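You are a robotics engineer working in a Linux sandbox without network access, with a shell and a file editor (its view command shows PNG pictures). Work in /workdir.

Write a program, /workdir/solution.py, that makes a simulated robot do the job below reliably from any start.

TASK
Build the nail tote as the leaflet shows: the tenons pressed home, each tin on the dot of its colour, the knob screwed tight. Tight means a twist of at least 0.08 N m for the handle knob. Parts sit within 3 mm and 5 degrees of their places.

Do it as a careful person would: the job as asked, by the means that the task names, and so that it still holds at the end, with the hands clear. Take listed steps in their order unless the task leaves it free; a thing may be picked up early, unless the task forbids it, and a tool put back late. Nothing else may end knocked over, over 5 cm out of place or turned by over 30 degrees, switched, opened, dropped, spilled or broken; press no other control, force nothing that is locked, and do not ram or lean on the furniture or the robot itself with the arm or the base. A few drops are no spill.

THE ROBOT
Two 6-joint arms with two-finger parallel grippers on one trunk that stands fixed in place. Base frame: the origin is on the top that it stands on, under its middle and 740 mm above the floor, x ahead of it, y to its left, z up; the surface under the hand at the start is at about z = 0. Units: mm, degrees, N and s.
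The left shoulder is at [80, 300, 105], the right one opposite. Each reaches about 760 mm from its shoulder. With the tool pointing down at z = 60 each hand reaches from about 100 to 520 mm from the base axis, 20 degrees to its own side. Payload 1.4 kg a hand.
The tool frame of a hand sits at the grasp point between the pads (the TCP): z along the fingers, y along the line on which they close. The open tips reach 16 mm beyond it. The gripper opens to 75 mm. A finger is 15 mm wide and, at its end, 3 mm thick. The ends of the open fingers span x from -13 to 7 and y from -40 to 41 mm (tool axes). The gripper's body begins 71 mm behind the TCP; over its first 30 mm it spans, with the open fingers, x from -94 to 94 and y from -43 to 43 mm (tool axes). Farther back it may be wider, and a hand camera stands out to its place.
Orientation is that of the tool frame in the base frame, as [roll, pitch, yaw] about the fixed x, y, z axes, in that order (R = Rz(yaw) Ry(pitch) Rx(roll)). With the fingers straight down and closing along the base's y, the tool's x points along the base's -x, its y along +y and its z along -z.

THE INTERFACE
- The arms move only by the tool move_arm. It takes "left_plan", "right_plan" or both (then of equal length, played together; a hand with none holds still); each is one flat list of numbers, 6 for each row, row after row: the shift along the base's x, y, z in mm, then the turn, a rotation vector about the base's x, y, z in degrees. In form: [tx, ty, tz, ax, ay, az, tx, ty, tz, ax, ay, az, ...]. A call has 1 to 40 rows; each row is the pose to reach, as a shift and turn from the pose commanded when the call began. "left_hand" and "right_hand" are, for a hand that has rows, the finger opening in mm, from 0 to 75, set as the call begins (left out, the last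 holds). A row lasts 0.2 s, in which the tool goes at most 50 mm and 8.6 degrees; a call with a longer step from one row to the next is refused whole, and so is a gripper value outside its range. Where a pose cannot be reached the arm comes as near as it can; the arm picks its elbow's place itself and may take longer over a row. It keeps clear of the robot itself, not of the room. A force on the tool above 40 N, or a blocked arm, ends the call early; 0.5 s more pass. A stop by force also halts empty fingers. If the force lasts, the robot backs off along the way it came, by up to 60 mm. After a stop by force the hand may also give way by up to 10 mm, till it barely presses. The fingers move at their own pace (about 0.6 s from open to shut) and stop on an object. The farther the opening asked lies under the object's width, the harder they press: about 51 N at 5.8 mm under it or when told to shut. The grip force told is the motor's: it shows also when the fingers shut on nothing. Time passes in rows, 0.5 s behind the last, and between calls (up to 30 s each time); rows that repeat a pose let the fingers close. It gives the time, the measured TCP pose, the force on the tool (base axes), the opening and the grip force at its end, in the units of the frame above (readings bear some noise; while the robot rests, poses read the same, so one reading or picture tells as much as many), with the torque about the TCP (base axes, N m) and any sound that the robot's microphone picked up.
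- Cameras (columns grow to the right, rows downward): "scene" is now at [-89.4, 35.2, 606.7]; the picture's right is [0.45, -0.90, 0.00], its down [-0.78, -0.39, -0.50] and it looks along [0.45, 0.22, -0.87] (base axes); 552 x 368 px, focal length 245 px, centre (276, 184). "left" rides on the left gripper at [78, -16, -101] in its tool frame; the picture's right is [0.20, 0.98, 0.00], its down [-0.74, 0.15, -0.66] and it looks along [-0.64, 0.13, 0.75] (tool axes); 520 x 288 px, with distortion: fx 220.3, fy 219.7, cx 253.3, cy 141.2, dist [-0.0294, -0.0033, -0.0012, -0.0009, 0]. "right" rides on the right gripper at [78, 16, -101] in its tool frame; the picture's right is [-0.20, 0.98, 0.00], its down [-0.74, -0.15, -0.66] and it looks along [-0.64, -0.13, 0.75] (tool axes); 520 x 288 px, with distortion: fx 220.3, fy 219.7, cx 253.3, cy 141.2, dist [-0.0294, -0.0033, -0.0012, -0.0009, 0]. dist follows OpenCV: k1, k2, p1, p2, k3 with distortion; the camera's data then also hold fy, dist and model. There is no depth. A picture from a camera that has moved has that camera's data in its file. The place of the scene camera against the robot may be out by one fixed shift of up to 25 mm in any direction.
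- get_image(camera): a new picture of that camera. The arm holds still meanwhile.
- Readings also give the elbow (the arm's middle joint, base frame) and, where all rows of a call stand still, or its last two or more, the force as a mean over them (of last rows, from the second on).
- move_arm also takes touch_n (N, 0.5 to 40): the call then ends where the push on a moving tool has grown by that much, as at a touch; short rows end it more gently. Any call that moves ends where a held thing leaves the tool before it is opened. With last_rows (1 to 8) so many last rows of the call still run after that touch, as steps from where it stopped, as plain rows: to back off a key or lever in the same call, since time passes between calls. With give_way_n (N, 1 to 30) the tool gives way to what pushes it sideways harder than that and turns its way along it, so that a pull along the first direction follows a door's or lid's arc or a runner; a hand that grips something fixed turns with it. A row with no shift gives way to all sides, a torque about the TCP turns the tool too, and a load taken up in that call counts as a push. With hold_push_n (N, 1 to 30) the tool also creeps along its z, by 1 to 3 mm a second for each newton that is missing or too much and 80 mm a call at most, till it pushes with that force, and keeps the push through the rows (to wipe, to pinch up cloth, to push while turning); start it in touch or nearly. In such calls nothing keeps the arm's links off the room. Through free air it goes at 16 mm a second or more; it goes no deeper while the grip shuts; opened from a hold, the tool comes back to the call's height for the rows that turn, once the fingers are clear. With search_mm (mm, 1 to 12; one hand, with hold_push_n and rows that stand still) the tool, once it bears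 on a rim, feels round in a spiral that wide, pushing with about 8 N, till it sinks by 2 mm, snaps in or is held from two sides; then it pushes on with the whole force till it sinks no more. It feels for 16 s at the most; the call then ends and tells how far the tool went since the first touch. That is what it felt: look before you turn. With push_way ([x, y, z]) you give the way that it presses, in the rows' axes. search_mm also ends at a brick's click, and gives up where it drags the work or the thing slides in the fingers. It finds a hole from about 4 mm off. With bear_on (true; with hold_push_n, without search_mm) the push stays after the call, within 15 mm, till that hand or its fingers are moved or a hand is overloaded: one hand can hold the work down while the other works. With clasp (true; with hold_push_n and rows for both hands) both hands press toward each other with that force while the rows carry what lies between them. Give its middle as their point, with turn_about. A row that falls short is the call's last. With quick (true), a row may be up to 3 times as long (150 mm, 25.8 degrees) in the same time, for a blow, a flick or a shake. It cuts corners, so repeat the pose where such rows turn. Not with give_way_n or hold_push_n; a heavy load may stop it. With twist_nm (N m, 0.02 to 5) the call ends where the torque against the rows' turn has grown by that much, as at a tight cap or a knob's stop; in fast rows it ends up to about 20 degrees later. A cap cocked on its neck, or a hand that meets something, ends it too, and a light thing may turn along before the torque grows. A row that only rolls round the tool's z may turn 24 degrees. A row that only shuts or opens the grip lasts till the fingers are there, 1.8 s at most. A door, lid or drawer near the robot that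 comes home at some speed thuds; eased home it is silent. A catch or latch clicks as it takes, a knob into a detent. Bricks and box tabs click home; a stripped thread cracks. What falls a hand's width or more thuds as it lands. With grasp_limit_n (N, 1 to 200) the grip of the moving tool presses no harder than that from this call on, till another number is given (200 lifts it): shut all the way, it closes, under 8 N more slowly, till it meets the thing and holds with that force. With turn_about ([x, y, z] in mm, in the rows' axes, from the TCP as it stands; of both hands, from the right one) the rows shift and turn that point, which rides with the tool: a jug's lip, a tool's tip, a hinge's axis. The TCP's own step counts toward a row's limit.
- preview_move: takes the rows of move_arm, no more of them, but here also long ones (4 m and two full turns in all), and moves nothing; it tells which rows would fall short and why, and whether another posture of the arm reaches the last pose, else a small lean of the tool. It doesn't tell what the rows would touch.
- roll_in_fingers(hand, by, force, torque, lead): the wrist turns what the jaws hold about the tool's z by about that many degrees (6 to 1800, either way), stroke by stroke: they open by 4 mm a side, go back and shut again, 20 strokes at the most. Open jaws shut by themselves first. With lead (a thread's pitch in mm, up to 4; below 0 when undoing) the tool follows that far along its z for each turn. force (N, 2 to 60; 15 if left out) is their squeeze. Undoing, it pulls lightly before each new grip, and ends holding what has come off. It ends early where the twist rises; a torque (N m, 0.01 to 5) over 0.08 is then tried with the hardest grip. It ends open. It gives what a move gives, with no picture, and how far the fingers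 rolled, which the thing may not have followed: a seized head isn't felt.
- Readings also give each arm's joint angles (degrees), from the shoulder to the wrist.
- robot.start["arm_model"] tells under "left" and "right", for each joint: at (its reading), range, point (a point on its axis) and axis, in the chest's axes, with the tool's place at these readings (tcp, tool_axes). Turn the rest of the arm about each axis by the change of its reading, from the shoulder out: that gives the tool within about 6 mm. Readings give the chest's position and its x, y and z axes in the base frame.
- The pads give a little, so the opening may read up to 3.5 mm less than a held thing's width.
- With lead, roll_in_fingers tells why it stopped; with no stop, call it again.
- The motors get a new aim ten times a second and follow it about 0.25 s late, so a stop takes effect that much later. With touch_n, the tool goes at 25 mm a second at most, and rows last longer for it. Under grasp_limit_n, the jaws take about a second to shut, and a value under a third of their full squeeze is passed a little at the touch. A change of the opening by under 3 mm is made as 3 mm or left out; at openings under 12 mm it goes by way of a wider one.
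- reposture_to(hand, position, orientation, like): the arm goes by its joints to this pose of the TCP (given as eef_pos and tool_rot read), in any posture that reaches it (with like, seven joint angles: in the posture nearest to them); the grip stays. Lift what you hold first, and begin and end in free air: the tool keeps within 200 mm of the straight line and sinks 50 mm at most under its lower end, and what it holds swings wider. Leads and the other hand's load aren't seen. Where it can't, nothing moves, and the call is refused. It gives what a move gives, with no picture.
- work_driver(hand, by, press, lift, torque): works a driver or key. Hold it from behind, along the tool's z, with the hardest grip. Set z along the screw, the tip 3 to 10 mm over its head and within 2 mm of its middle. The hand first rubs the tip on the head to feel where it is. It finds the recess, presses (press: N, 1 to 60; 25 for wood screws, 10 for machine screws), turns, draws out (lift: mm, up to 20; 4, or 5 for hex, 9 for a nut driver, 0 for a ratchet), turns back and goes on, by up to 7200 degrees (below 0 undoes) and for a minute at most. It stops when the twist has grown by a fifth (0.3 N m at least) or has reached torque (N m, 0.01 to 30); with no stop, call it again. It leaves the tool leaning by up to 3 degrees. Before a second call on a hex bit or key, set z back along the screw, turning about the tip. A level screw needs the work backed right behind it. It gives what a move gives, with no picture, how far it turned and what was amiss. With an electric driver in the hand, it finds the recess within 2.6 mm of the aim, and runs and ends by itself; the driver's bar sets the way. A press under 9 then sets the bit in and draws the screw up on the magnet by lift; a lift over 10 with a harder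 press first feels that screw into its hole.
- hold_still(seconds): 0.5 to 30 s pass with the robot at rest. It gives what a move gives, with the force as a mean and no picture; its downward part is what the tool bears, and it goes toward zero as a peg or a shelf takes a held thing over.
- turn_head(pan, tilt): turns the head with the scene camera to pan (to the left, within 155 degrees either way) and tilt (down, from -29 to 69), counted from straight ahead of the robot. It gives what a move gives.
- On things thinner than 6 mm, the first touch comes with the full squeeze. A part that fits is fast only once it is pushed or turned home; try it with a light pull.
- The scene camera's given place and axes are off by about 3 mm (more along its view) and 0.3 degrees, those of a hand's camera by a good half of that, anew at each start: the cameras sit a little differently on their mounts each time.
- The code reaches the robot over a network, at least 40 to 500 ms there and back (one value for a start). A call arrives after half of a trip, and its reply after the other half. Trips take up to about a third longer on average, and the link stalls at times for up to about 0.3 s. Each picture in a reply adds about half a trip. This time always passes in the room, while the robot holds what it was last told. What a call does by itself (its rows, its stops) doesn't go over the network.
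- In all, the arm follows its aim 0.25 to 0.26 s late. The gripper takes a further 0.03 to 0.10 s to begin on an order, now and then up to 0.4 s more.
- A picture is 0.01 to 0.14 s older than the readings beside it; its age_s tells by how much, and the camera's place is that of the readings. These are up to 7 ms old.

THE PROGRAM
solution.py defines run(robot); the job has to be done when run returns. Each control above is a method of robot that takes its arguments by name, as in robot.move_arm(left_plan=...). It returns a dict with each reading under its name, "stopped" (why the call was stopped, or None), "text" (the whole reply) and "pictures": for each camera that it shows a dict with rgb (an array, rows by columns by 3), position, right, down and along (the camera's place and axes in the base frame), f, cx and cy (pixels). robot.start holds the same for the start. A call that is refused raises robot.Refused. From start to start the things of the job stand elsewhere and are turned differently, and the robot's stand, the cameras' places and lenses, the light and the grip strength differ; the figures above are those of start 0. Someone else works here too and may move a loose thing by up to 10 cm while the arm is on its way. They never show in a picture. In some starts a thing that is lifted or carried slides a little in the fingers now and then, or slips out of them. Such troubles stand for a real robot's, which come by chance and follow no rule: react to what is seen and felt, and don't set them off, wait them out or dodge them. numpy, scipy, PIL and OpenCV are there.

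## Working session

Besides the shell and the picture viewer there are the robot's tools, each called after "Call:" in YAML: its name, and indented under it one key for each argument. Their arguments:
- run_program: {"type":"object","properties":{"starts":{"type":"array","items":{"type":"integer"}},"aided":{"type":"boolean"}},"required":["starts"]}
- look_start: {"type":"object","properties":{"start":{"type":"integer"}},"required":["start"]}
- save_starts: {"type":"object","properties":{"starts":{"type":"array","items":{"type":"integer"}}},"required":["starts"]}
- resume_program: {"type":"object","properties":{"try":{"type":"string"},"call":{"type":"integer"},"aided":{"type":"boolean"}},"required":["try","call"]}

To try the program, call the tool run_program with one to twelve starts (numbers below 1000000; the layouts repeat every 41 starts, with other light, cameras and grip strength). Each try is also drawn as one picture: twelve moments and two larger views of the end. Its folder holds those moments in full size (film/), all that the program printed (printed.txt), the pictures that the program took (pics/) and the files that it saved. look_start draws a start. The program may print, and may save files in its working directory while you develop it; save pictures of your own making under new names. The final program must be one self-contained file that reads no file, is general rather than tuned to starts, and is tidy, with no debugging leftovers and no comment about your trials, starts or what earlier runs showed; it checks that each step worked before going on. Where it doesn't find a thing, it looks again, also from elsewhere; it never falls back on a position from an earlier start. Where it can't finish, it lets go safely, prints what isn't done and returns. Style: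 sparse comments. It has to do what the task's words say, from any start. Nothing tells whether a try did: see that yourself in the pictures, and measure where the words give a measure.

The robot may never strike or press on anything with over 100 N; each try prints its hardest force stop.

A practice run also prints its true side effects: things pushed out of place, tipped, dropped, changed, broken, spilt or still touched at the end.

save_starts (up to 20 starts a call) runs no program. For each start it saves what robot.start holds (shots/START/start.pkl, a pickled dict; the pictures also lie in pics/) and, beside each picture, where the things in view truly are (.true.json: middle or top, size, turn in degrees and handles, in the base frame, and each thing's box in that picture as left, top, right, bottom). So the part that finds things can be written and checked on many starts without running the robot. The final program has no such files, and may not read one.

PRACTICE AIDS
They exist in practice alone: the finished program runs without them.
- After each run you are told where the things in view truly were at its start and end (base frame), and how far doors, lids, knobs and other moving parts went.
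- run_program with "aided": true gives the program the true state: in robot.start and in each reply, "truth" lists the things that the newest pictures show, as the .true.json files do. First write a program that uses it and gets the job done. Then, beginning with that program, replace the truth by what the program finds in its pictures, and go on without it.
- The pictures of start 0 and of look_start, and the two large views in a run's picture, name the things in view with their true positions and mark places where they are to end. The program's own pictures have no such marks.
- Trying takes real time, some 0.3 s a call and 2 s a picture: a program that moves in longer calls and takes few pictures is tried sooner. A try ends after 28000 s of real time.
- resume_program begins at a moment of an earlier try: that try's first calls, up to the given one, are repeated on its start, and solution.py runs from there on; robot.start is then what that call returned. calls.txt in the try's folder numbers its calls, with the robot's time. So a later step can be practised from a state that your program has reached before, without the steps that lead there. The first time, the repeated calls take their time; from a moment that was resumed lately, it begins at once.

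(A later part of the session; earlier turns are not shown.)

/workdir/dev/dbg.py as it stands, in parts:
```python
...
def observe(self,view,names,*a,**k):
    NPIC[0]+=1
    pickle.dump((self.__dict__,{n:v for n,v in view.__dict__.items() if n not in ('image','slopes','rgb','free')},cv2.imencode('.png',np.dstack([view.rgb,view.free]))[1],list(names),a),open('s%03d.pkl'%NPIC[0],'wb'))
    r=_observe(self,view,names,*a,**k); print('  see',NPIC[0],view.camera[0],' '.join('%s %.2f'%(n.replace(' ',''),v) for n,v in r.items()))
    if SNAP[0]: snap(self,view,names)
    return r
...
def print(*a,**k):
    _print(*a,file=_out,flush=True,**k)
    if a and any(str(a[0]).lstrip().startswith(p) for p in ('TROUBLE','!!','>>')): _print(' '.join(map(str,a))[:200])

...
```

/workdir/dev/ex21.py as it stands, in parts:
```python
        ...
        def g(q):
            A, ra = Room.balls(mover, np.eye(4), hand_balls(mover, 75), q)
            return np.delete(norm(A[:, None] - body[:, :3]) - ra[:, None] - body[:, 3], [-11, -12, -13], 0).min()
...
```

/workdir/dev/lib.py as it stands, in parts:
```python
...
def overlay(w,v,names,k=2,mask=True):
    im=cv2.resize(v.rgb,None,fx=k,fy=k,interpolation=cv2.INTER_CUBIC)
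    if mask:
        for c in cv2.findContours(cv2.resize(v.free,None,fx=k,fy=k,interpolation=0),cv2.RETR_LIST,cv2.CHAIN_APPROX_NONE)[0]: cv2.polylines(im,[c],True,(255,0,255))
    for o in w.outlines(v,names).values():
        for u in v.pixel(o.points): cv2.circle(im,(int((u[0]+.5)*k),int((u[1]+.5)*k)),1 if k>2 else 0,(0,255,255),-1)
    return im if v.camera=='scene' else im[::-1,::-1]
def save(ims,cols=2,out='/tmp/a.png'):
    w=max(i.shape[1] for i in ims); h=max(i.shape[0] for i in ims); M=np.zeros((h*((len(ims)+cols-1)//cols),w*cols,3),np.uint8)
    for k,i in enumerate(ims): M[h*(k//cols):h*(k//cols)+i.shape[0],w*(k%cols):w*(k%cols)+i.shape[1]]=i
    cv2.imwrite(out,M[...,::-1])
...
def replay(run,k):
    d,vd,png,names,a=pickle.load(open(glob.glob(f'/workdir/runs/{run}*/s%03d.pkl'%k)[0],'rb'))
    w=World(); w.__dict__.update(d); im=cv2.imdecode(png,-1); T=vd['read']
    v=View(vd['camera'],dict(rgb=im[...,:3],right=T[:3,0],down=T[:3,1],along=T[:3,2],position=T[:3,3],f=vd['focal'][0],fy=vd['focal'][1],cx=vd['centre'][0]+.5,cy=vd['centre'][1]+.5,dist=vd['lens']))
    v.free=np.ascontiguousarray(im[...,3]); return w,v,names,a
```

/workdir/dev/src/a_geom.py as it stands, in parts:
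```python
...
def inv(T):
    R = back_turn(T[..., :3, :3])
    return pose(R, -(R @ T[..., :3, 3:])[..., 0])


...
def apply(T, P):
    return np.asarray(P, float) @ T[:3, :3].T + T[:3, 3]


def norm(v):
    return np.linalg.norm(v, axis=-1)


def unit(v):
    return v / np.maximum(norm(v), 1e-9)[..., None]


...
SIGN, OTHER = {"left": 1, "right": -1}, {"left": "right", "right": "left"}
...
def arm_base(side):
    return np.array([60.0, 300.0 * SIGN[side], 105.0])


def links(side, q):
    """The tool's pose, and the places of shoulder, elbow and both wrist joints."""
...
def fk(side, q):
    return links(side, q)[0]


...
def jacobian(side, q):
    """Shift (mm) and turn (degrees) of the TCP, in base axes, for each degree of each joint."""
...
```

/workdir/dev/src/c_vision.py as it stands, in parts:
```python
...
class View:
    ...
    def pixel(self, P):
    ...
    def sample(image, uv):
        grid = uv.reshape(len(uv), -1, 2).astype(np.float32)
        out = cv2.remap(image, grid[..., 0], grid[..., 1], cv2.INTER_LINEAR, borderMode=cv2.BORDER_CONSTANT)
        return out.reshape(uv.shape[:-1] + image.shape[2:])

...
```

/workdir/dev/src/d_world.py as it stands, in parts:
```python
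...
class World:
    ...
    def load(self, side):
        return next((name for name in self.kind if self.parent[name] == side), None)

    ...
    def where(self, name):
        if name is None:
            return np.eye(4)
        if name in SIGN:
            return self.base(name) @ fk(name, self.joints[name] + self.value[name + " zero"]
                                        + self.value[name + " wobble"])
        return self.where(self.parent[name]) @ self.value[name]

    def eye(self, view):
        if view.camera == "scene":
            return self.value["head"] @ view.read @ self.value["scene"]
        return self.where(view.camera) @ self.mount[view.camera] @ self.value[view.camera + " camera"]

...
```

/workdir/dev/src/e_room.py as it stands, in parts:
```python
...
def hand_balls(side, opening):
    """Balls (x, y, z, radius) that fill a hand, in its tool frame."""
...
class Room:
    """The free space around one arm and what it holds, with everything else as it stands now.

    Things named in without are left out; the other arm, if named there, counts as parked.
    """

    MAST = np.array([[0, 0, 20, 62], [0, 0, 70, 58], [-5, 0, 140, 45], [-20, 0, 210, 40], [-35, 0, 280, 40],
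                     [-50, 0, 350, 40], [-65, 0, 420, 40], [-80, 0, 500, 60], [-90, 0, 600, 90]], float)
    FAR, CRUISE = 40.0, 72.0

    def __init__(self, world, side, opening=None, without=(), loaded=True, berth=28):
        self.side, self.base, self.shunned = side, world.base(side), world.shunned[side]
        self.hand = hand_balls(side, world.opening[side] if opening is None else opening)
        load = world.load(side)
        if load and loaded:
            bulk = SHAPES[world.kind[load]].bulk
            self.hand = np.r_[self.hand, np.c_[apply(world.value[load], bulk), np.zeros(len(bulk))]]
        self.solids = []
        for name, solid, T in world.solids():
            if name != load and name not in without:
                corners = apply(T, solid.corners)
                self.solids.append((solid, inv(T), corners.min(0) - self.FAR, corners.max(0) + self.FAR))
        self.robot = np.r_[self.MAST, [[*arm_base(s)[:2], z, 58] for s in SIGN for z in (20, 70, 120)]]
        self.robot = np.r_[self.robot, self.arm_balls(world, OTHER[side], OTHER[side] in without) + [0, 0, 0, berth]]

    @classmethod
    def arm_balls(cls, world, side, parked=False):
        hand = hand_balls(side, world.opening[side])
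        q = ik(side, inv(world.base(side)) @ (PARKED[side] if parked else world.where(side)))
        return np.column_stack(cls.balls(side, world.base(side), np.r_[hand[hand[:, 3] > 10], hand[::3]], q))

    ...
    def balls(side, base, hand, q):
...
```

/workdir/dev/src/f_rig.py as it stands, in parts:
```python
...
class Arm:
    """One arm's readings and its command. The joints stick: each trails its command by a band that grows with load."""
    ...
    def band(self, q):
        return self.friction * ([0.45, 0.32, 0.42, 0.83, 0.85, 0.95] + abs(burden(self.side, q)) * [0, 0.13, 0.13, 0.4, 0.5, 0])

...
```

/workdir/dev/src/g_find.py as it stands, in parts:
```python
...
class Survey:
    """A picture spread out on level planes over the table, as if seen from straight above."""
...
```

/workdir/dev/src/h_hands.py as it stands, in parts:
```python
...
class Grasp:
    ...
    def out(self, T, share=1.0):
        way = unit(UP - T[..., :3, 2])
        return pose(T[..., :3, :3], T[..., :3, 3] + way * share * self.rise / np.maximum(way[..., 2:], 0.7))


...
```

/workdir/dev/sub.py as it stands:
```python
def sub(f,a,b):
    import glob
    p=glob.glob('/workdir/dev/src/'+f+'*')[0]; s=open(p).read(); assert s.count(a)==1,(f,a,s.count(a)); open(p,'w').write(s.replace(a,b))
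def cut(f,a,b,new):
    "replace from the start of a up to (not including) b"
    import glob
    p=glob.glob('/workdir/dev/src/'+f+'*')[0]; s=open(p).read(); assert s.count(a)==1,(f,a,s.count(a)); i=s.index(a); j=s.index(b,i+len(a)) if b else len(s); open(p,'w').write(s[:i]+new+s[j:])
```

```bash
cd /workdir/dev; cat > p8.py <<'EOF'
from lib import *
import re,collections
D=[]
for s in (0,1): D+=pickle.load(open(f'/workdir/runs/045_start{s}/prev.pkl','rb'))
names=np.array(['finger']*64+['body']*50+['motor']*2+['stalk']*7+['cam']+['up']*3+['fore']*6+['wrist']*2+['m5']*2)
X=[];free=[];S=[];QQ=[]
def add(mover,q,f):
    A,ra=Room.balls(mover,np.eye(4),hand_balls(mover,75),q); sh,el=links(mover,q)[1][:2]; u=unit(el-sh); t=np.clip((A-sh)@u,0,264); s=norm(A-sh-t[:,None]*u)-ra-33; s[-13:-4]=999
    X.append(np.delete(np.c_[A*[1,SIGN[mover],1],ra],[-11,-12,-13],0)); free.append(f); S.append(s.min()); QQ.append(q)
for mover,qs,Q,t in D:
    m=re.findall(r'(left|right) hand would fall short: .*?\(row (\d+): ([^;]*);',t)
    if len(m)==1 and m[0][0]==mover and int(m[0][1])>2 and 'body' in m[0][2]:
        k=int(m[0][1])-1; add(mover,(Q[k-1]+Q[k])/2,False)
    elif not m: add(mover,Q[-1],True)
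X=np.array(X);free=np.array(free);S=np.array(S);QQ=np.array(QQ); names=np.delete(names,[-11,-12,-13])
P=np.array([[0,0,20,52],[0,0,70,45],[-5,0,140,25],[-20,0,210,20],[-35,0,280,20],[-50,0,350,20],[60,300,20,58],[60,300,70,58],[60,300,120,58],[60,250,20,30],[60,350,20,30],[20,150,20,25],[20,220,60,25],[20,150,90,20],[20,80,90,20],[20,220,130,20],[0,100,200,10]],float)
m=v=0
for it in range(700):
    d=X[:,:,None,:3]-P[:,:3]; n=norm(d); G=n-X[:,:,None,3]-P[:,3]; g=G.min((1,2)); w=np.exp(-(G-g[:,None,None])/max(1,8-it/60)); w/=w.sum((1,2),keepdims=True)
    r=np.where(free,np.minimum(g,0),np.where(S<6,np.minimum(g,0),g)); w*=np.clip(r,-10,10)[:,None,None]
    Gd=np.c_[-np.einsum('nij,nijk->jk',w/n,d),-w.sum((0,1))]
    m=.9*m+.1*Gd; v=.99*v+.01*Gd*Gd; P-=0.7*m/(np.sqrt(v/(1-.99**(it+1)))+1.0)
print(np.percentile(r[~free],[0,2,10,50,90,98,100]),np.percentile(r[free],[0,2,10]))
for p,k in zip(P,np.bincount(G.min(1).argmin(1)[~free],minlength=len(P))): print(p.round(),k)
for i in np.flatnonzero(r>12): print(int(r[i]),QQ[i].round(),names[G[i].min(1).argmin()],end=' | ')
EOF
time python3 p8.py
```

```text
[-10.56  -7.28  -4.07   0.07   5.08   9.05  31.42] [-10.6   -6.76  -1.02]
[ 8. -2. 28. 46.] 88
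[ 5. -1. 80. 30.] 132
[-16.  -4. 143.  23.] 73
[-21.  -0. 184.  13.] 38
[-40.  -0. 227.  14.] 18
[ 43.  20. 311. -29.] 18
[ 86. 227.  41.  20.] 8
[ 67. 292.  98.  56.] 40
[ 72. 302. 127.  47.] 40
[ 67. 210.  38.  28.] 24
[ 78. 344.  47.  37.] 8
[ 18. 145.   1.  -0.] 0
[ 21. 226.  44.   8.] 0
[ 60. 144.  71.   0.] 6
[ 42.  98. 103.   0.] 28
[  8. 230. 141.   0.] 2
[ 25.  49. 147.   0.] 56
12 [ 95.  11.  85.  71.  95. -78.] body | 31 [ 85.  49.  61.  71.  92. -64.] fore | 
real	1m7.879s
user	1m2.519s
sys	0m4.885s
```

```bash
cd /workdir/runs; ls 045_start0 045_start0/film | head -40; python3 -c "
from PIL import Image
im=Image.open('042_start8/film.png'); print(im.size)"
```

```text
045_start0:
calls.txt
film
film.png
fric.pkl
log.txt
pics
prev.pkl
printed.txt
solution.py

045_start0/film:
00_0s.png
01_10s.png
02_20s.png
03_30s.png
04_41s.png
05_51s.png
06_61s.png
07_71s.png
08_81s.png
09_92s.png
10_102s.png
11_109s.png
(1280, 1000)
```

View /workdir/runs/042_start8/film.png

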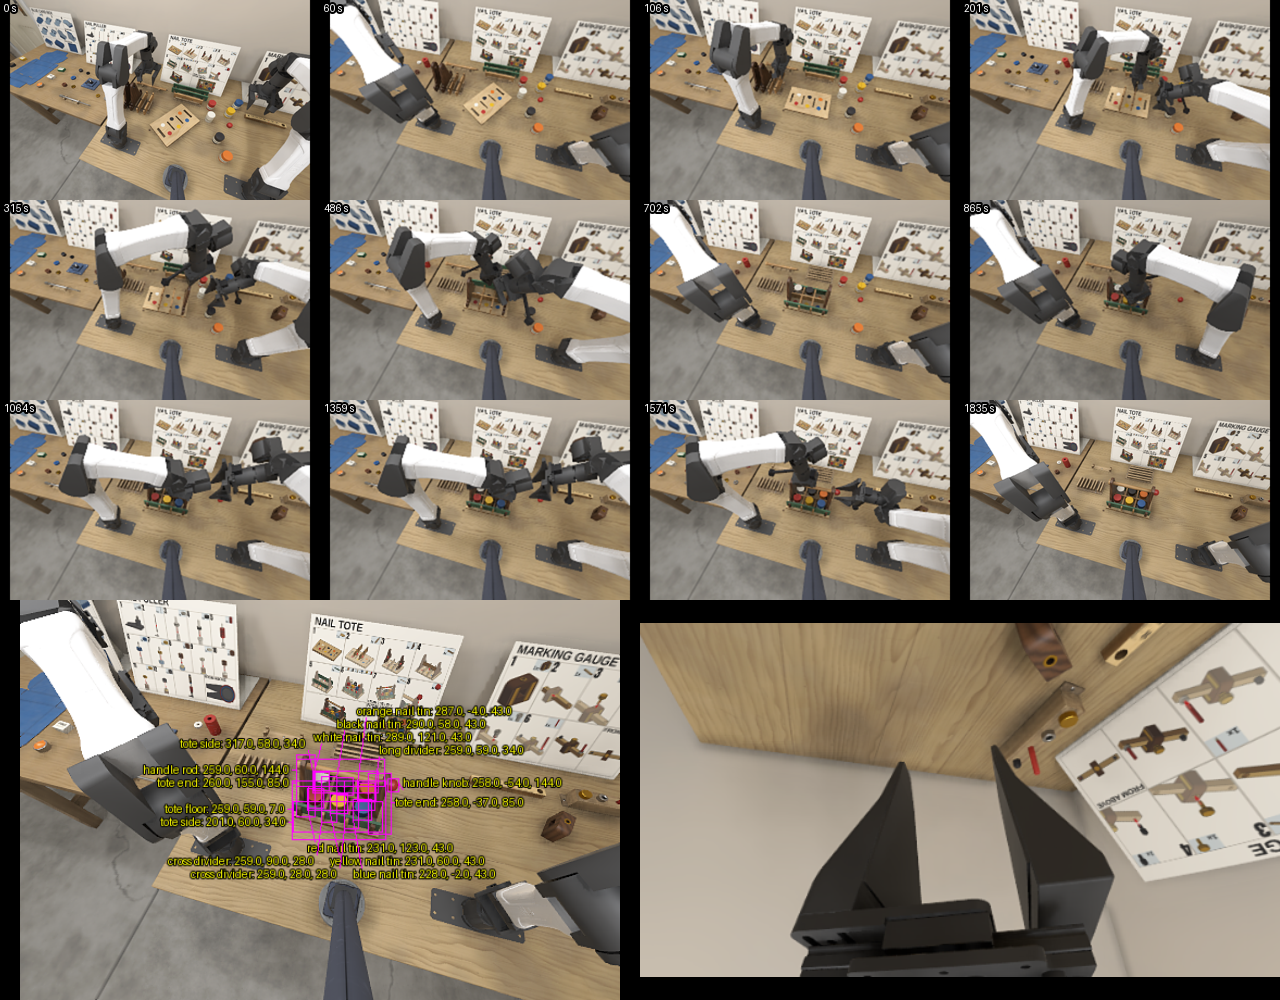

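```bash
cd /workdir/dev; python3 - <<'EOF'
from sub import *
sub('e_',"""    MAST = np.array([[0, 0, 20, 62], [0, 0, 70, 58], [-5, 0, 140, 45], [-20, 0, 210, 40], [-35, 0, 280, 40],
                     [-50, 0, 350, 40], [-65, 0, 420, 40], [-80, 0, 500, 60], [-90, 0, 600, 90]], float)
""","""    MAST = [[6, 0, 25, 54], [3, 0, 80, 42], [-10, 0, 140, 34], [-20, 0, 195, 32], [-35, 0, 250, 34], [-45, 0, 310, 38],
            [-55, 0, 370, 40], [-65, 0, 430, 40], [-80, 0, 500, 60], [-90, 0, 600, 90]]
    MOUNT = [[62, 300, 40, 58], [66, 296, 95, 58], [70, 300, 128, 52], [70, 215, 36, 30], [86, 232, 40, 22],
             [78, 350, 45, 38], [60, 144, 71, 3], [42, 98, 103, 3], [25, 49, 147, 3]]
""")
sub('e_',"""        self.robot = np.r_[self.MAST, [[*arm_base(s)[:2], z, 58] for s in SIGN for z in (20, 70, 120)]]
        self.robot = np.r_[self.robot, self.arm_balls(world, OTHER[side], OTHER[side] in without) + [0, 0, 0, berth]]
""","""        other = self.arm_balls(world, OTHER[side], OTHER[side] in without) + [0, 0, 0, berth]
        self.robot = np.r_[self.MAST, self.MOUNT, np.multiply(self.MOUNT, [1, -1, 1, 1]), other]
""")
EOF
cd ../runs; sed -n '/CK white/,/CK rod call/p' 042_start4/log.txt | grep -v "^  grip" | sed 's/ long.*//; s/ side1.*//' | cut -c1-150 | head -90
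```

```text
== CK white call 362 pic 90 t 510.2
  tin right 8.0 42.0
  see 91 r white 0.40
  shows white 18 0.89
  see 92 r white 0.38
  pick white right [  6.4  -6.5 -21.4] [0.1 0.5 0.4] [0.1 0.5 0.4]
  see 93 r floor 0.43
  see 94 r floor 0.34
  see 95 r floor 0.34
  see 96 r floor 0.38
  set [ 0.5  0.7  0.6  0.3 -0.  -0.1] [0.5 0.3]
== CK black call 382 pic 96 t 550.9
  tin right 10.5 20.0
  see 97 r black 0.61
  shows black 18 0.68
  see 98 r black 0.59
  pick black right [  3.5   1.8 -22.7] [ 0.7 -1.5  0.9] [ 0.1 -1.   1.2]
  see 99 r floor 0.71
  see 100 r floor 0.51
  see 101 r floor 0.53
  see 102 r floor 0.63
  set [ 0.4  0.3  1.5 -1.  -0.5  0.6] [1.2 1.6]
== CK orange call 407 pic 102 t 583.9
  tin left 7.2 42.0
  see 103 l orange 0.57
  shows orange 18 0.49
  see 104 l orange 0.55
  pick orange left [  1.8  -6.  -23.9] [-1.6 -1.1  3.8] [1.3 0.2 0.6]
  see 105 l
  see 106 l floor 0.25
  see 107 l floor 0.38
  !! t=628 stopped in row 2 (left hand): the force on the tool passed its limit at 45 N (the readings are from after the stop); the commanded pose is 
  TROUBLE stopped in row 2 (left hand): the force on the tool passed its limit a 107
  see 108 s floor 0.59
  tin left 7.2 42.0
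  see 109 l
  see 110 l floor 0.37
  see 111 l floor 0.28
  !! t=644 stopped in row 2 (left hand): the force on the tool passed its limit at 45 N (the readings are from after the stop); the commanded pose is 
  TROUBLE stopped in row 2 (left hand): the force on the tool passed its limit a 111
  see 112 s floor 0.60
  tin left 7.2 42.0
  see 113 l
  see 114 l floor 0.52
  see 115 l floor 0.48
  see 116 l floor 0.32
  set [ 0.5  0.2  3.   1.8  0.6 -1.3] [1.  0.8]
== CK red call 464 pic 116 t 662.6
  tin left 10.1 0.0
  see 117 l floor 0.44
  shows red 18 0.95
  see 118 l floor 0.38
  pick red left [  1.    2.  -23.2] [ 0.6 -1.5  3.7] [ 0.4 -2.7  1.7]
  see 119 l floor 0.46
  see 120 l floor 0.48
  see 121 l floor 0.51
  see 122 l floor 0.46
  set [-0.  -0.2  0.8 -0.3  0.5 -4.1] [-0.  -0.3]
== CK yellow call 489 pic 122 t 697.3
  tin right 10.9 10.0
  see 123 r floor 0.74
  shows yellow 18 0.95
  see 124 r floor 0.65 cross2 0.67 end1 0.61 rod 0.50 yellow 0.53
  pick yellow right [  1.6   0.9 -19.5] [-2.7 -0.9 -5.1] [7.5 4.1 9.4]
  see 125 r floor 0.45
  see 126 r floor 0.62
  see 127 r floor 0.63
  see 128 r floor 0.59
  see 129 r floor 0.59
  see 130 r floor 0.50
  see 131 r floor 0.27
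  set [ 2.   4.5  3.3  2.   1.  19.1] [-4.5 -0.9]
  TROUBLE the yellow tin is off its dot 131
  see 132 s floor 0.64
  tin left 10.4 0.0
  see 133 l floor 0.42
  shows yellow 18 0.94
  see 134 l floor 0.43
  pick yellow left [  1.4  -0.8 -21.9] [1.4 0.  2.2] [ 1.5  0.8 -1.5]
  see 135 l floor 0.48
  see 136 l floor 0.57
  see 137 l floor 0.58
  see 138 l floor 0.54
  set [-0.5 -0.6  0.9  0.2  0.6  6.1] [ 1.5 -1. ]
== CK blue call 555 pic 138 t 791.5
  see 139 r blue 0.56
  shows blue 18 0.2
  TROUBLE the blue is not where it was 139
  see 140 s blue 0.71
  see 141 r blue 0.56
```

```bash
cd /workdir/dev; cat f1.py; cat > q1.py <<'EOF'
from lib import *
import sys
def fric(run):
    f=open(glob.glob(f'/workdir/runs/{run}*/fric.pkl')[0],'rb'); out=[]
    while True:
        try: out.append(pickle.load(f))
        except EOFError: return out
if __name__=='__main__':
    R=fric(sys.argv[1]); name=sys.argv[2]; idx=[i for i,r in enumerate(R) if r[6]==name]
    for r in R[idx[0]-int(sys.argv[3]):idx[0]+int(sys.argv[4])]:
        side,q0,aims,aim,q,st,load,f1,f2,force=r
        print(side[0],load,f1,f2,len(aims),'q',q.round(1),'dq',(q-q0).round(1),'lag',(aim-q).round(1),'F',force.round(0),fk(side,q)[:3,3].round(0))
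EOF
python3 q1.py 042_start4 orange 0 14; sed -n '/t=\|^ *4[12][0-9]/p' ../runs/042_start4/calls.txt | head -22 | cut -c1-200
```

```text
from lib import *
import sys
def load(run):
    out=[]
    for f in sorted(glob.glob(f'/workdir/runs/{run}*/fric.pkl')):
        h=open(f,'rb'); rows=[]
        while True:
            try: rows.append(pickle.load(h))
            except Exception: break
        out.append((f.split('/')[-2],rows))
    return out
def torque(side,q): 
    return sag(side,q)/np.array([1,.04,.05,.14,.12,1])
if __name__=='__main__':
  for name,rows in load(sys.argv[1]):
    for side in SIGN:
        line=[]
        for j in range(6):
            X=[];Y=[]
            for s,q0,aims,aim,q,st,ld,c1,c2,F in rows:
                if s!=side or c1!='follow' or len(aims)<4: continue
                d=aims[-1][j]-aims[-4][j]; e=aims[-1][j]-aims[-2][j]
                if abs(d)>.8 and d*e>=0 and abs(q[j]-q0[j])>1 and (q[j]-q0[j])*d>0:
                    X.append([1,np.sign(d),torque(s,q)[j],np.sign(d)*abs(torque(s,q)[j])]); Y.append(aim[j]-q[j])
            if len(Y)<15: continue
            X=np.array(X);Y=np.array(Y); r=[]
            for n in (2,4):
                w=np.ones(len(Y))
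                for _ in range(5):
                    c=np.linalg.lstsq(X[:,:n]*w[:,None],Y*w,rcond=None)[0]; e=Y-X[:,:n]@c; w=1/np.sqrt(1+(e/.3)**2)
                r.append((c,1.48*np.median(abs(e))))
            if j in (1,2,3): line.append('j%d n%d [%.2f %.2f]±%.2f [%s]±%.2f'%(j,len(Y),*r[0][0],r[0][1],' '.join('%.2f'%v for v in r[1][0]),r[1][1]))
            else: line.append('j%d [%.2f %.2f]±%.2f'%(j,*r[0][0],r[0][1]))
        if line: print(name[-2:],side[0],' | '.join(line))
l orange follow line 7 q [63.2 39.6 60.1 42.9 89.1  5.7] dq [ -0.3   0.  -12.8  15.2  -0.3  -0.3] lag [-0.2  1.  -2.2  0.3 -0.4 -0.8] F [-4.  6. -4.] [ 302. -195.  110.]
l orange follow go 17 q [ 38.3  18.3  82.8  77.7  47.4 -83.3] dq [-25.  -21.3  22.7  34.8 -41.7 -89. ] lag [ 0.7 -2.1  1.2  0.4 -1.9 -1.2] F [ 4. -2. -0.] [289.  18. 142.]
l orange settle set_tin 2 q [ 38.3  18.2  84.6  78.   46.8 -84.9] dq [ 0.  -0.1  1.8  0.3 -0.6 -1.6] lag [ 0.7 -1.9  0.7  0.2 -1.9 -0.8] F [ 4. -2. -1.] [282.  21. 135.]
l orange settle set_tin 2 q [ 38.3  17.8  84.9  77.9  46.5 -86.4] dq [ 0.  -0.4  0.3 -0.  -0.3 -1.5] lag [ 0.6 -1.5  0.4  0.2 -1.9 -1. ] F [ 4. -3. -0.] [282.  20. 137.]
l orange settle set_tin 2 q [ 38.4  18.4  84.7  77.9  46.3 -84.8] dq [ 0.1  0.6 -0.2  0.  -0.2  1.6] lag [ 0.5  0.8 -1.8  0.2 -1.7  0.9] F [-3.  3. -4.] [281.  19. 135.]
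l orange follow line 8 q [ 38.2  15.9  93.8  68.1  43.4 -82.1] dq [-0.2 -2.4  9.1 -9.9 -2.9  2.7] lag [ 1.1  3.6  3.3 -4.5  4.3 -0.3] F [ 2.  4. 18.] [276.  15. 113.]
l orange follow line 13 q [ 35.9  16.6  95.2  67.4  38.5 -84.1] dq [-2.3  0.7  1.4 -0.6 -4.9 -2. ] lag [ 0.4  4.   2.9 -4.3  5.7 -2.9] F [-0.  2. 17.] [278.  16. 111.]
l orange settle set_tin 2 q [ 34.9  19.   94.4  69.2  36.  -87.4] dq [-1.   2.4 -0.9  1.7 -2.6 -3.3] lag [ 1.4  6.5  3.8 -6.1 10.8 -5.1] F [ 1.  7. 27.] [280.  14. 106.]
l orange settle set_tin 2 q [ 34.7  20.2  93.7  71.2  35.2 -91. ] dq [-0.2  1.3 -0.7  2.  -0.7 -3.6] lag [ 1.7  8.9  4.5 -8.1 14.7 -6.1] F [-1.  8. 35.] [279.  15. 104.]
l orange follow line 7 q [ 33.8  21.1  77.2  87.7  34.9 -94.5] dq [ -0.4   0.  -14.6  13.5   1.2  -0.3] lag [-0.2  0.7 -1.2 -0.4 -0.9 -1. ] F [-5.  2. -3.] [288.  14. 171.]
l orange follow go 1 q [ 34.9  19.4  85.2  80.7  38.8 -89.9] dq [ 1.1 -1.8  8.  -7.   3.9  4.6] lag [ 0.7 -2.6  1.2 -2.9  1.2  2.5] F [ 4. -0. -2.] [281.  22. 139.]
l orange settle set_tin 2 q [ 35.1  21.3  85.5  78.7  39.8 -94.5] dq [ 0.2  1.9  0.3 -2.   1.1 -4.6] lag [ 0.5  0.4  0.9 -0.9  0.1 -1.1] F [1. 0. 0.] [290.  18. 125.]
l orange settle set_tin 2 q [ 35.2  20.5  85.5  80.3  39.1 -92.8] dq [ 0.1 -0.7 -0.1  1.5 -0.8  1.6] lag [ 0.4 -2.1  0.9  0.5 -2.3  1. ] F [ 4. -2. -1.] [283.  20. 131.]
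l orange settle set_tin 2 q [ 35.2  20.4  85.6  80.3  38.9 -94.7] dq [ 0.1 -0.1  0.1  0.  -0.2 -1.9] lag [ 0.4 -2.   0.8  0.5 -2.1 -1.4] F [ 4. -2.  0.] [283.  18. 131.]
410 599.6 s get_image
411 601.2 s move_arm
412 601.3 s get_image
413 602.4 s move_arm
414 603.6 s move_arm
415 604.8 s move_arm
416 606.6 s move_arm
417 607.6 s move_arm
418 609.2 s move_arm
419 611.2 s move_arm
420 615.4 s move_arm
421 615.5 s get_image
422 616.8 s move_arm
423 617.8 s move_arm
424 618.8 s move_arm
425 621.0 s move_arm
426 621.0 s get_image
427 624.5 s move_arm
428 624.6 s get_image
429 625.8 s move_arm
```

```bash
cd /workdir/dev; cat > q2.py <<'EOF'
from q1 import *
R=fric(sys.argv[1]); n=0
for i,r in enumerate(R):
    side,q0,aims,aim,q,st,load,f1,f2,force=r
    p=fk(side,q)[:3,3]
    if p[0]>470 and p[2]<130 and side=='right' and i>300:
        a=Arm(side); a.friction=st[0]
        print(load,f1,f2,len(aims),'q',q[1:4].round(1),'dq',(q-q0)[1:4].round(1),'lag0',(st[2]-q0)[1:4].round(1),'cmd',(aim-q0)[1:4].round(1),'lag',(aim-q)[1:4].round(1),'band',a.band(q)[1:4].round(1),p.round(0)); n+=1
        if n>int(sys.argv[2]): break
EOF
python3 q2.py 042_start4 44
```

```text
None follow go 19 q [39.1 58.8 61.6] dq [ 60.3 -37.8 -17.5] lag0 [-0.8  0.4 -1.2] cmd [ 59.8 -36.2 -20.2] lag [-0.4  1.5 -2.7] band [1.6 1.1 1. ] [ 528. -191.   96.]
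None follow go 19 q [39.2 58.6 61.4] dq [ 60.3 -38.  -17.3] lag0 [-0.9  0.5 -1. ] cmd [ 59.7 -36.2 -20. ] lag [-0.5  1.8 -2.6] band [1.6 1.  1.1] [ 530. -193.   96.]
None follow line 4 q [39.2 61.2 58.6] dq [ 0.1  2.7 -2.8] lag0 [-0.5  1.8 -2.6] cmd [-3.2  6.4 -5.6] lag [-3.3  3.7 -2.8] band [1.5 1.  1.1] [ 531. -191.   84.]
None settle take 2 q [39.  62.3 58.3] dq [-0.2  1.1 -0.4] lag0 [-3.3  3.7 -2.8] cmd [-3.9  4.4 -2.8] lag [-3.7  3.3 -2.4] band [1.6 1.  1.2] [ 528. -191.   81.]
None settle take 2 q [38.2 62.5 58.2] dq [-0.8  0.2 -0.1] lag0 [-3.7  3.3 -2.4] cmd [-4.2  3.3 -2.4] lag [-3.4  3.2 -2.3] band [1.6 1.  1.2] [ 528. -192.   86.]
None follow line 5 q [40.1 65.5 53.5] dq [ 1.9  3.  -4.7] lag0 [-3.4  3.2 -2.3] cmd [ 1.8  5.9 -7. ] lag [-0.1  2.9 -2.3] band [1.6 1.  1.2] [ 534. -191.   59.]
None settle take 2 q [40.4 62.  56.7] dq [ 0.3 -3.5  3.2] lag0 [-0.1  2.9 -2.3] cmd [-0.1 -2.1  2.8] lag [-0.4  1.4 -0.4] band [1.6 1.1 1.2] [ 535. -189.   72.]
None settle take 2 q [40.5 62.6 56.7] dq [0.1 0.6 0.1] lag0 [-0.4  1.4 -0.4] cmd [-0.4  3.  -1.6] lag [-0.4  2.4 -1.6] band [1.6 1.1 1.2] [ 532. -190.   69.]
None follow line 6 q [39.3 58.8 62. ] dq [-1.2 -3.8  5.3] lag0 [-0.4  2.4 -1.6] cmd [-5.2 -1.9  4.1] lag [-4.   1.9 -1.1] band [1.6 1.1 1.2] [ 526. -192.   94.]
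None follow line 4 q [39.3 61.4 58.6] dq [ 0.   2.6 -3.4] lag0 [-4.   1.9 -1.1] cmd [-3.7  6.4 -6.4] lag [-3.8  3.7 -3.1] band [1.7 1.  1.2] [ 530. -191.   83.]
None settle take 2 q [38.  62.7 58. ] dq [-1.3  1.2 -0.6] lag0 [-3.8  3.7 -3.1] cmd [-4.7  4.4 -3.1] lag [-3.4  3.2 -2.4] band [1.7 1.1 1.2] [ 528. -191.   87.]
None settle take 2 q [37.9 63.3 57.5] dq [-0.1  0.6 -0.5] lag0 [-3.4  3.2 -2.4] cmd [-3.4  3.4 -2.4] lag [-3.3  2.8 -1.9] band [1.7 1.1 1.2] [ 528. -192.   86.]
None follow line 5 q [40.5 65.1 54.1] dq [ 2.6  1.8 -3.5] lag0 [-3.3  2.8 -1.9] cmd [ 2.   5.4 -6.5] lag [-0.5  3.6 -3. ] band [1.8 1.1 1.2] [ 533. -190.   58.]
None settle take 2 q [40.7 60.4 57.9] dq [ 0.2 -4.7  3.8] lag0 [-0.5  3.6 -3. ] cmd [-0.5 -2.3  2.9] lag [-0.7  2.4 -0.9] band [1.8 1.1 1.2] [ 536. -189.   78.]
None settle take 2 q [40.6 62.2 57.8] dq [-0.   1.8 -0.1] lag0 [-0.7  2.4 -0.9] cmd [-0.7  4.9 -2.4] lag [-0.7  3.1 -2.3] band [1.8 1.1 1.2] [ 529. -190.   69.]
None follow line 6 q [38.7 57.8 62.1] dq [-1.9 -4.3  4.3] lag0 [-0.7  3.1 -2.3] cmd [-5.7 -1.3  3. ] lag [-3.8  3.  -1.4] band [1.7 1.1 1.3] [ 530. -193.  103.]
None follow line 5 q [38.7 62.  57.9] dq [ 0.   4.1 -4.2] lag0 [-3.8  3.  -1.4] cmd [-3.4  7.7 -6.7] lag [-3.4  3.5 -2.5] band [1.8 1.1 1.2] [ 532. -193.   85.]
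None settle take 2 q [38.  63.5 57.5] dq [-0.8  1.5 -0.4] lag0 [-3.4  3.5 -2.5] cmd [-4.1  4.4 -2.5] lag [-3.4  2.9 -2.1] band [1.9 1.2 1.2] [ 528. -195.   84.]
None follow line 5 q [40.7 65.1 53.8] dq [ 2.7  1.6 -3.7] lag0 [-3.4  2.9 -2.1] cmd [ 2.1  5.4 -6.6] lag [-0.6  3.8 -2.9] band [1.9 1.2 1.2] [ 534. -191.   57.]
None settle take 2 q [41.2 59.3 58.4] dq [ 0.5 -5.8  4.6] lag0 [-0.6  3.8 -2.9] cmd [-0.6 -2.7  3.4] lag [-1.1  3.  -1.2] band [1.9 1.2 1.3] [ 538. -191.   79.]
None settle take 2 q [41.2 61.3 58.7] dq [0.  2.  0.3] lag0 [-1.1  3.  -1.2] cmd [-1.1  5.6 -2.3] lag [-1.2  3.7 -2.6] band [1.9 1.2 1.3] [ 530. -193.   68.]
None follow line 6 q [38.4 61.3 61.7] dq [-2.8 -0.   3. ] lag0 [-1.2  3.7 -2.6] cmd [-6.5  2.   1.9] lag [-3.7  2.1 -1.1] band [1.9 1.2 1.3] [ 519. -197.   89.]
None follow go 19 q [39.5 58.3 61.7] dq [ 61.  -38.1 -17.1] lag0 [-0.8  0.7 -1.3] cmd [ 60.4 -36.1 -20.3] lag [-0.6  2.  -3.2] band [2.  1.2 1.3] [ 529. -193.   95.]
None follow line 4 q [39.2 61.7 58.4] dq [-0.4  3.4 -3.3] lag0 [-0.6  2.  -3.2] cmd [-4.1  6.9 -6.1] lag [-3.7  3.5 -2.8] band [1.9 1.2 1.3] [ 529. -190.   83.]
None settle take 2 q [38.7 61.8 58.3] dq [-0.4  0.  -0.1] lag0 [-3.7  3.5 -2.8] cmd [-4.5  4.1 -2.8] lag [-4.   4.1 -2.7] band [2.  1.2 1.4] [ 530. -191.   86.]
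None settle take 2 q [37.5 63.2 57.9] dq [-1.2  1.4 -0.3] lag0 [-4.   4.1 -2.7] cmd [-4.5  4.7 -2.7] lag [-3.3  3.2 -2.3] band [2.  1.2 1.4] [ 526. -192.   88.]
None settle take 2 q [39.9 63.9 57.5] dq [ 2.3  0.7 -0.5] lag0 [-3.3  3.2 -2.3] cmd [ 2.2  3.2 -2.6] lag [-0.1  2.5 -2.1] band [2.  1.2 1.3] [ 524. -192.   66.]
None follow line 4 q [39.8 65.5 53.7] dq [-0.1  1.5 -3.8] lag0 [-0.1  2.5 -2.1] cmd [-3.6  4.8 -6.5] lag [-3.5  3.2 -2.7] band [2.  1.2 1.4] [ 533. -190.   62.]
None settle take 2 q [39.5 62.7 56.4] dq [-0.3 -2.8  2.7] lag0 [-3.5  3.2 -2.7] cmd [-3.5 -1.7  2.4] lag [-3.2  1.1 -0.4] band [2.1 1.3 1.4] [ 534. -190.   77.]
None settle take 2 q [39.5 63.  55.6] dq [ 0.   0.3 -0.8] lag0 [-3.2  1.1 -0.4] cmd [-3.2  3.5 -3.2] lag [-3.2  3.2 -2.4] band [2.1 1.3 1.4] [ 536. -189.   75.]
None follow line 5 q [38.  59.6 61.3] dq [-1.5 -3.4  5.7] lag0 [-3.2  3.2 -2.4] cmd [-4.8 -2.4  5.5] lag [-3.3  1.  -0.2] band [2.1 1.3 1.4] [ 526. -192.  101.]
None follow line 4 q [38.1 62.2 57.7] dq [ 0.1  2.6 -3.6] lag0 [-3.3  1.  -0.2] cmd [-3.   5.9 -6. ] lag [-3.   3.3 -2.4] band [2.1 1.2 1.4] [ 531. -190.   89.]
None settle take 2 q [38.1 63.1 57.5] dq [ 0.   0.9 -0.2] lag0 [-3.   3.3 -2.4] cmd [-3.3  4.2 -2.4] lag [-3.4  3.3 -2.3] band [2.2 1.3 1.4] [ 528. -191.   85.]
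None settle take 2 q [37.7 63.6 57.3] dq [-0.4  0.6 -0.2] lag0 [-3.4  3.3 -2.3] cmd [-3.7  3.6 -2.3] lag [-3.3  3.  -2. ] band [2.2 1.3 1.4] [ 527. -192.   86.]
None settle take 2 q [37.8 63.5 57.5] dq [ 0.1 -0.1  0.1] lag0 [-3.3  3.  -2. ] cmd [-3.3  3.  -2. ] lag [-3.4  3.1 -2.2] band [2.2 1.3 1.4] [ 527. -193.   85.]
None follow line 5 q [40.7 65.1 53.5] dq [ 2.9  1.5 -4. ] lag0 [-3.4  3.1 -2.2] cmd [ 2.6  5.4 -6.7] lag [-0.4  3.8 -2.7] band [2.2 1.3 1.4] [ 535. -188.   56.]
None settle take 2 q [41.  60.4 58.1] dq [ 0.3 -4.7  4.6] lag0 [-0.4  3.8 -2.7] cmd [-0.4 -2.9  3.9] lag [-0.6  1.8 -0.6] band [2.2 1.3 1.5] [ 535. -189.   75.]
None settle take 2 q [41.  61.3 58.3] dq [-0.   0.9  0.2] lag0 [-0.6  1.8 -0.6] cmd [-0.6  3.8 -2. ] lag [-0.6  2.9 -2.2] band [2.2 1.3 1.4] [ 532. -192.   71.]
None follow line 5 q [38.2 60.7 62.2] dq [-2.7 -0.5  4. ] lag0 [-0.6  2.9 -2.2] cmd [-6.5  2.1  2.6] lag [-3.7  2.6 -1.3] band [2.2 1.3 1.4] [ 518. -195.   92.]
None follow go 19 q [38.9 59.8 60.6] dq [ 60.6 -36.6 -18.3] lag0 [-0.8  0.8 -1.6] cmd [ 60.9 -36.1 -20.6] lag [ 0.3  0.5 -2.3] band [2.3 1.3 1.4] [ 528. -192.   93.]
None follow line 4 q [38.7 62.1 58. ] dq [-0.2  2.3 -2.6] lag0 [ 0.3  0.5 -2.3] cmd [-3.7  5.6 -5.2] lag [-3.6  3.3 -2.6] band [2.2 1.2 1.5] [ 530. -191.   84.]
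None settle take 2 q [38.1 62.8 57.9] dq [-0.6  0.7 -0.1] lag0 [-3.6  3.3 -2.6] cmd [-4.2  3.9 -2.6] lag [-3.5  3.3 -2.5] band [2.2 1.3 1.5] [ 528. -191.   86.]
None settle take 2 q [38.1 62.8 57.9] dq [-0.1  0.   0. ] lag0 [-3.5  3.3 -2.5] cmd [-3.5  3.3 -2.5] lag [-3.5  3.2 -2.5] band [2.2 1.3 1.5] [ 528. -192.   86.]
None follow line 5 q [40.6 65.8 53.1] dq [ 2.5  3.  -4.8] lag0 [-3.5  3.2 -2.5] cmd [ 2.4  6.  -7.2] lag [-0.1  3.  -2.5] band [2.3 1.3 1.5] [ 534. -190.   54.]
None settle take 2 q [41.  61.  57.7] dq [ 0.4 -4.8  4.6] lag0 [-0.1  3.  -2.5] cmd [-0.1 -3.4  4.1] lag [-0.5  1.4 -0.5] band [2.3 1.3 1.5] [ 534. -190.   72.]
```

```bash
cd /workdir/dev; cat > q3.py <<'EOF'
from q1 import *
for run in sys.argv[1:]:
  R=fric(run); print(run)
  for S in SIGN:
    rows=[]
    for i,r in enumerate(R):
        side,q0,aims,aim,q,st,load,f1,f2,force=r
        if side!=S or f1!='follow' or len(aims)<4: continue
        a=Arm(side); Ji=np.linalg.inv(jacobian(side,q)); d=aims[-1]-aims[-4]
        for j in range(6):
            if abs(d[j])>.8 and abs(q-q0)[j]>1 and (q-q0)[j]*d[j]>0:
                b=np.zeros(6); b[j]=np.sign(d[j])*a.band(q)[j]
                rows.append((i,np.r_[Ji[j],b],(aim-q-st[1])[j]))
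    for lo in range(0,len(R),120):
        sel=[r for r in rows if lo<=r[0]<lo+120]
        if len(sel)<40: continue
        X=np.array([r[1] for r in sel]); Y=np.array([r[2] for r in sel]); w=np.ones(len(Y))
        for _ in range(6):
            c=np.linalg.solve((X*w[:,None]).T@X+np.diag([.002]*3+[.05]*3+[.05]*6),(X*w[:,None]).T@Y+np.r_[np.zeros(6),[.05]*6]); e=Y-X@c; w=1/(1+(e/.4)**2)
        print(' ',S[0],lo,len(sel),'off',c[:6].round(1),'fric',c[6:].round(1),'res %.2f'%(1.48*np.median(abs(e))))
EOF
python3 q3.py 042_start4 042_start7 042_start8
```

```text
042_start4
  l 0 95 off [ 0.6 -0.4  0.9 -0.2 -0.1  0.1] fric [1.3 1.1 1.1 1.  1.1 1.2] res 0.17
  l 120 126 off [ 0.1 -0.9  0.1 -0.  -0.1 -0.1] fric [1.2 1.  1.  1.  1.2 1.1] res 0.24
  l 240 60 off [-0.1 -0.   0.1 -0.1  0.2  0.2] fric [1.3 1.1 1.2 1.  1.5 1.4] res 0.22
  l 480 48 off [-0.1 -0.8  1.2 -0.4 -0.2  0.1] fric [1.3 1.1 1.1 1.1 1.2 0.9] res 0.14
  r 0 56 off [ 0.2  0.6  0.3  0.   0.1 -0.2] fric [1.3 0.8 0.9 1.2 1.3 1.2] res 0.21
  r 120 41 off [ 0.2  0.2  0.9  0.1 -0.1 -0.2] fric [1.  1.  1.  0.8 1.3 1. ] res 0.16
  r 240 54 off [-1.4 -1.3 -0.7 -0.2 -0.   0.1] fric [1.2 0.9 0.7 1.2 1.2 0.9] res 0.49
  r 360 106 off [-2.  -3.5  1.7 -0.4 -0.9  0.3] fric [1.  0.9 0.9 1.  1.  1.5] res 0.39
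042_start7
  l 0 111 off [ 0.4 -1.   0.9 -0.2 -0.3  0.1] fric [1.2 1.1 1.  1.1 1.3 1. ] res 0.17
  l 120 114 off [ 0.7 -0.  -0.7  0.1 -0.1 -0. ] fric [1.5 0.9 1.  0.9 1.4 1. ] res 0.32
  l 240 91 off [ 1.1  0.9 -2.   0.1  0.  -0.1] fric [1.1 1.1 1.  1.2 1.1 1.1] res 0.42
  r 0 66 off [ 0.2 -0.   0.5 -0.1 -0.1 -0.2] fric [0.9 0.8 0.9 1.2 1.1 1. ] res 0.21
  r 360 88 off [ 0.8  0.4  1.8 -0.  -0.3 -0.1] fric [0.8 0.9 1.1 1.1 0.6 0.9] res 0.31
042_start8
  l 0 128 off [ 0.9 -0.3  0.3 -0.  -0.1  0.1] fric [1.2 0.9 1.1 1.  1.2 0.9] res 0.24
  l 120 110 off [ 1.2 -0.5  0.9  0.  -0.1  0.2] fric [1.1 0.9 1.1 1.  1.  0.9] res 0.24
  l 240 40 off [ 1.1  0.5  5.1  0.  -0.1  0.8] fric [1.1 0.9 1.1 1.1 1.4 0.9] res 0.17
  l 360 80 off [-0.8 -0.3  2.9 -0.5 -0.   0.9] fric [1.5 0.9 1.2 1.1 0.9 1. ] res 0.22
  l 480 60 off [-0.6 -0.   0.6  0.2  0.3  0.6] fric [1.5 1.4 1.  1.1 0.6 1.1] res 0.24
  r 120 42 off [ 0.1 -0.8  0.2  0.  -0.  -0.1] fric [1.  1.  0.9 0.9 1.3 1.2] res 0.19
  r 240 99 off [ 1.2 -0.5  1.1 -0.  -0.2 -0. ] fric [1.  1.1 1.1 0.9 1.  1.1] res 0.16
  r 480 50 off [ 1.4 -0.1  0.   0.1 -0.1  0.1] fric [1.4 1.  1.  0.8 1.  1. ] res 0.19
```

```bash
cd /workdir/runs; sed -n '/CK blue/,$p' 042_start7/log.txt | sed 's/ long.*//; s/ side1.*//' | cut -c1-150 | head -30; grep -h "shows" 042_start*/log.txt | awk '{print $2,$4}' | sort | awk '{a[$1]=a[$1]" "$2} END{for(k in a) print k,a[k]}'
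```

```text
== CK blue call 696 pic 152 t 1150.5
  see 153 r blue 0.59
  shows blue 18 0.08
  TROUBLE the blue is not where it was 153
  see 154 s blue 0.80
  see 155 r blue 0.59
  shows blue 18 0.08
  TROUBLE the blue is not where it was 155
  see 156 s blue 0.79
  see 157 r blue 0.57
  shows blue 18 0.07
  TROUBLE the blue is not where it was 157
  see 158 s blue 0.79
  see 159 r blue 0.61
  shows blue 18 0.06
  TROUBLE the blue is not where it was 159
  see 160 s blue 0.80
Traceback (most recent call last):
  File "solution.py", line 1945, in run
    try: f(robot)
         ~^^^^^^^
  File "solution.py", line 2032, in run
    ck(job,tag); job.attempt(step)
                 ~~~~~~~~~~~^^^^^^
  File "solution.py", line 1885, in attempt
    raise Trouble("gave up")
<run_path>.Trouble: gave up

orange  0.34 0.46 0.49 0.7 0.75 0.76 0.77 0.84 0.86 0.91 0.94
red  0.02 0.34 0.39 0.64 0.78 0.78 0.83 0.85 0.87 0.88 0.91 0.91 0.95
yellow  0.01 0.47 0.64 0.77 0.78 0.79 0.9 0.93 0.93 0.94 0.95 0.97
white  0.36 0.73 0.81 0.82 0.88 0.89 0.89 0.93 0.93 0.95 0.99 1.0
knob  0.66 0.7 0.76 0.78
black  0.15 0.68 0.9 0.92 0.93 0.95 0.97 0.97 0.98
blue  0.06 0.07 0.08 0.08 0.15 0.2 0.2 0.2 0.21 0.24 0.25 0.26 0.27 0.28 0.29 0.43 0.78 0.82 0.85 0.93
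```

```bash
cd /workdir/dev; cat > q4.py <<'EOF'
from lib import *
ims=[]
for run,k,n in (('042_start7',153,'blue'),('042_start4',139,'blue')):
    w,v,names,a=replay(run,k); w.observe(v,names,*a); s=Survey(w,v); ims.append(overlay(w,v,[n],1.5 if 0 else 1))
    uv=v.pixel(apply(inv(s.eye)@w.where(n),[[0,0,58],[8,0,58],[-8,0,58]])); c=v.sample(v.rgb,uv); print(s.bare,c,(c+8)/s.bare)
save([cv2.resize(i,None,fx=1.5,fy=1.5) for i in ims])
EOF
python3 q4.py
```

```text
[150. 150. 150.] [[48 66 94]
 [50 68 96]
 [51 69 96]] [[0.37 0.49 0.68]
 [0.39 0.51 0.69]
 [0.39 0.51 0.69]]
[150. 150. 150.] [[ 57  81 119]
 [ 54  76 110]
 [ 60  85 122]] [[0.43 0.59 0.85]
 [0.41 0.56 0.79]
 [0.45 0.62 0.87]]
```

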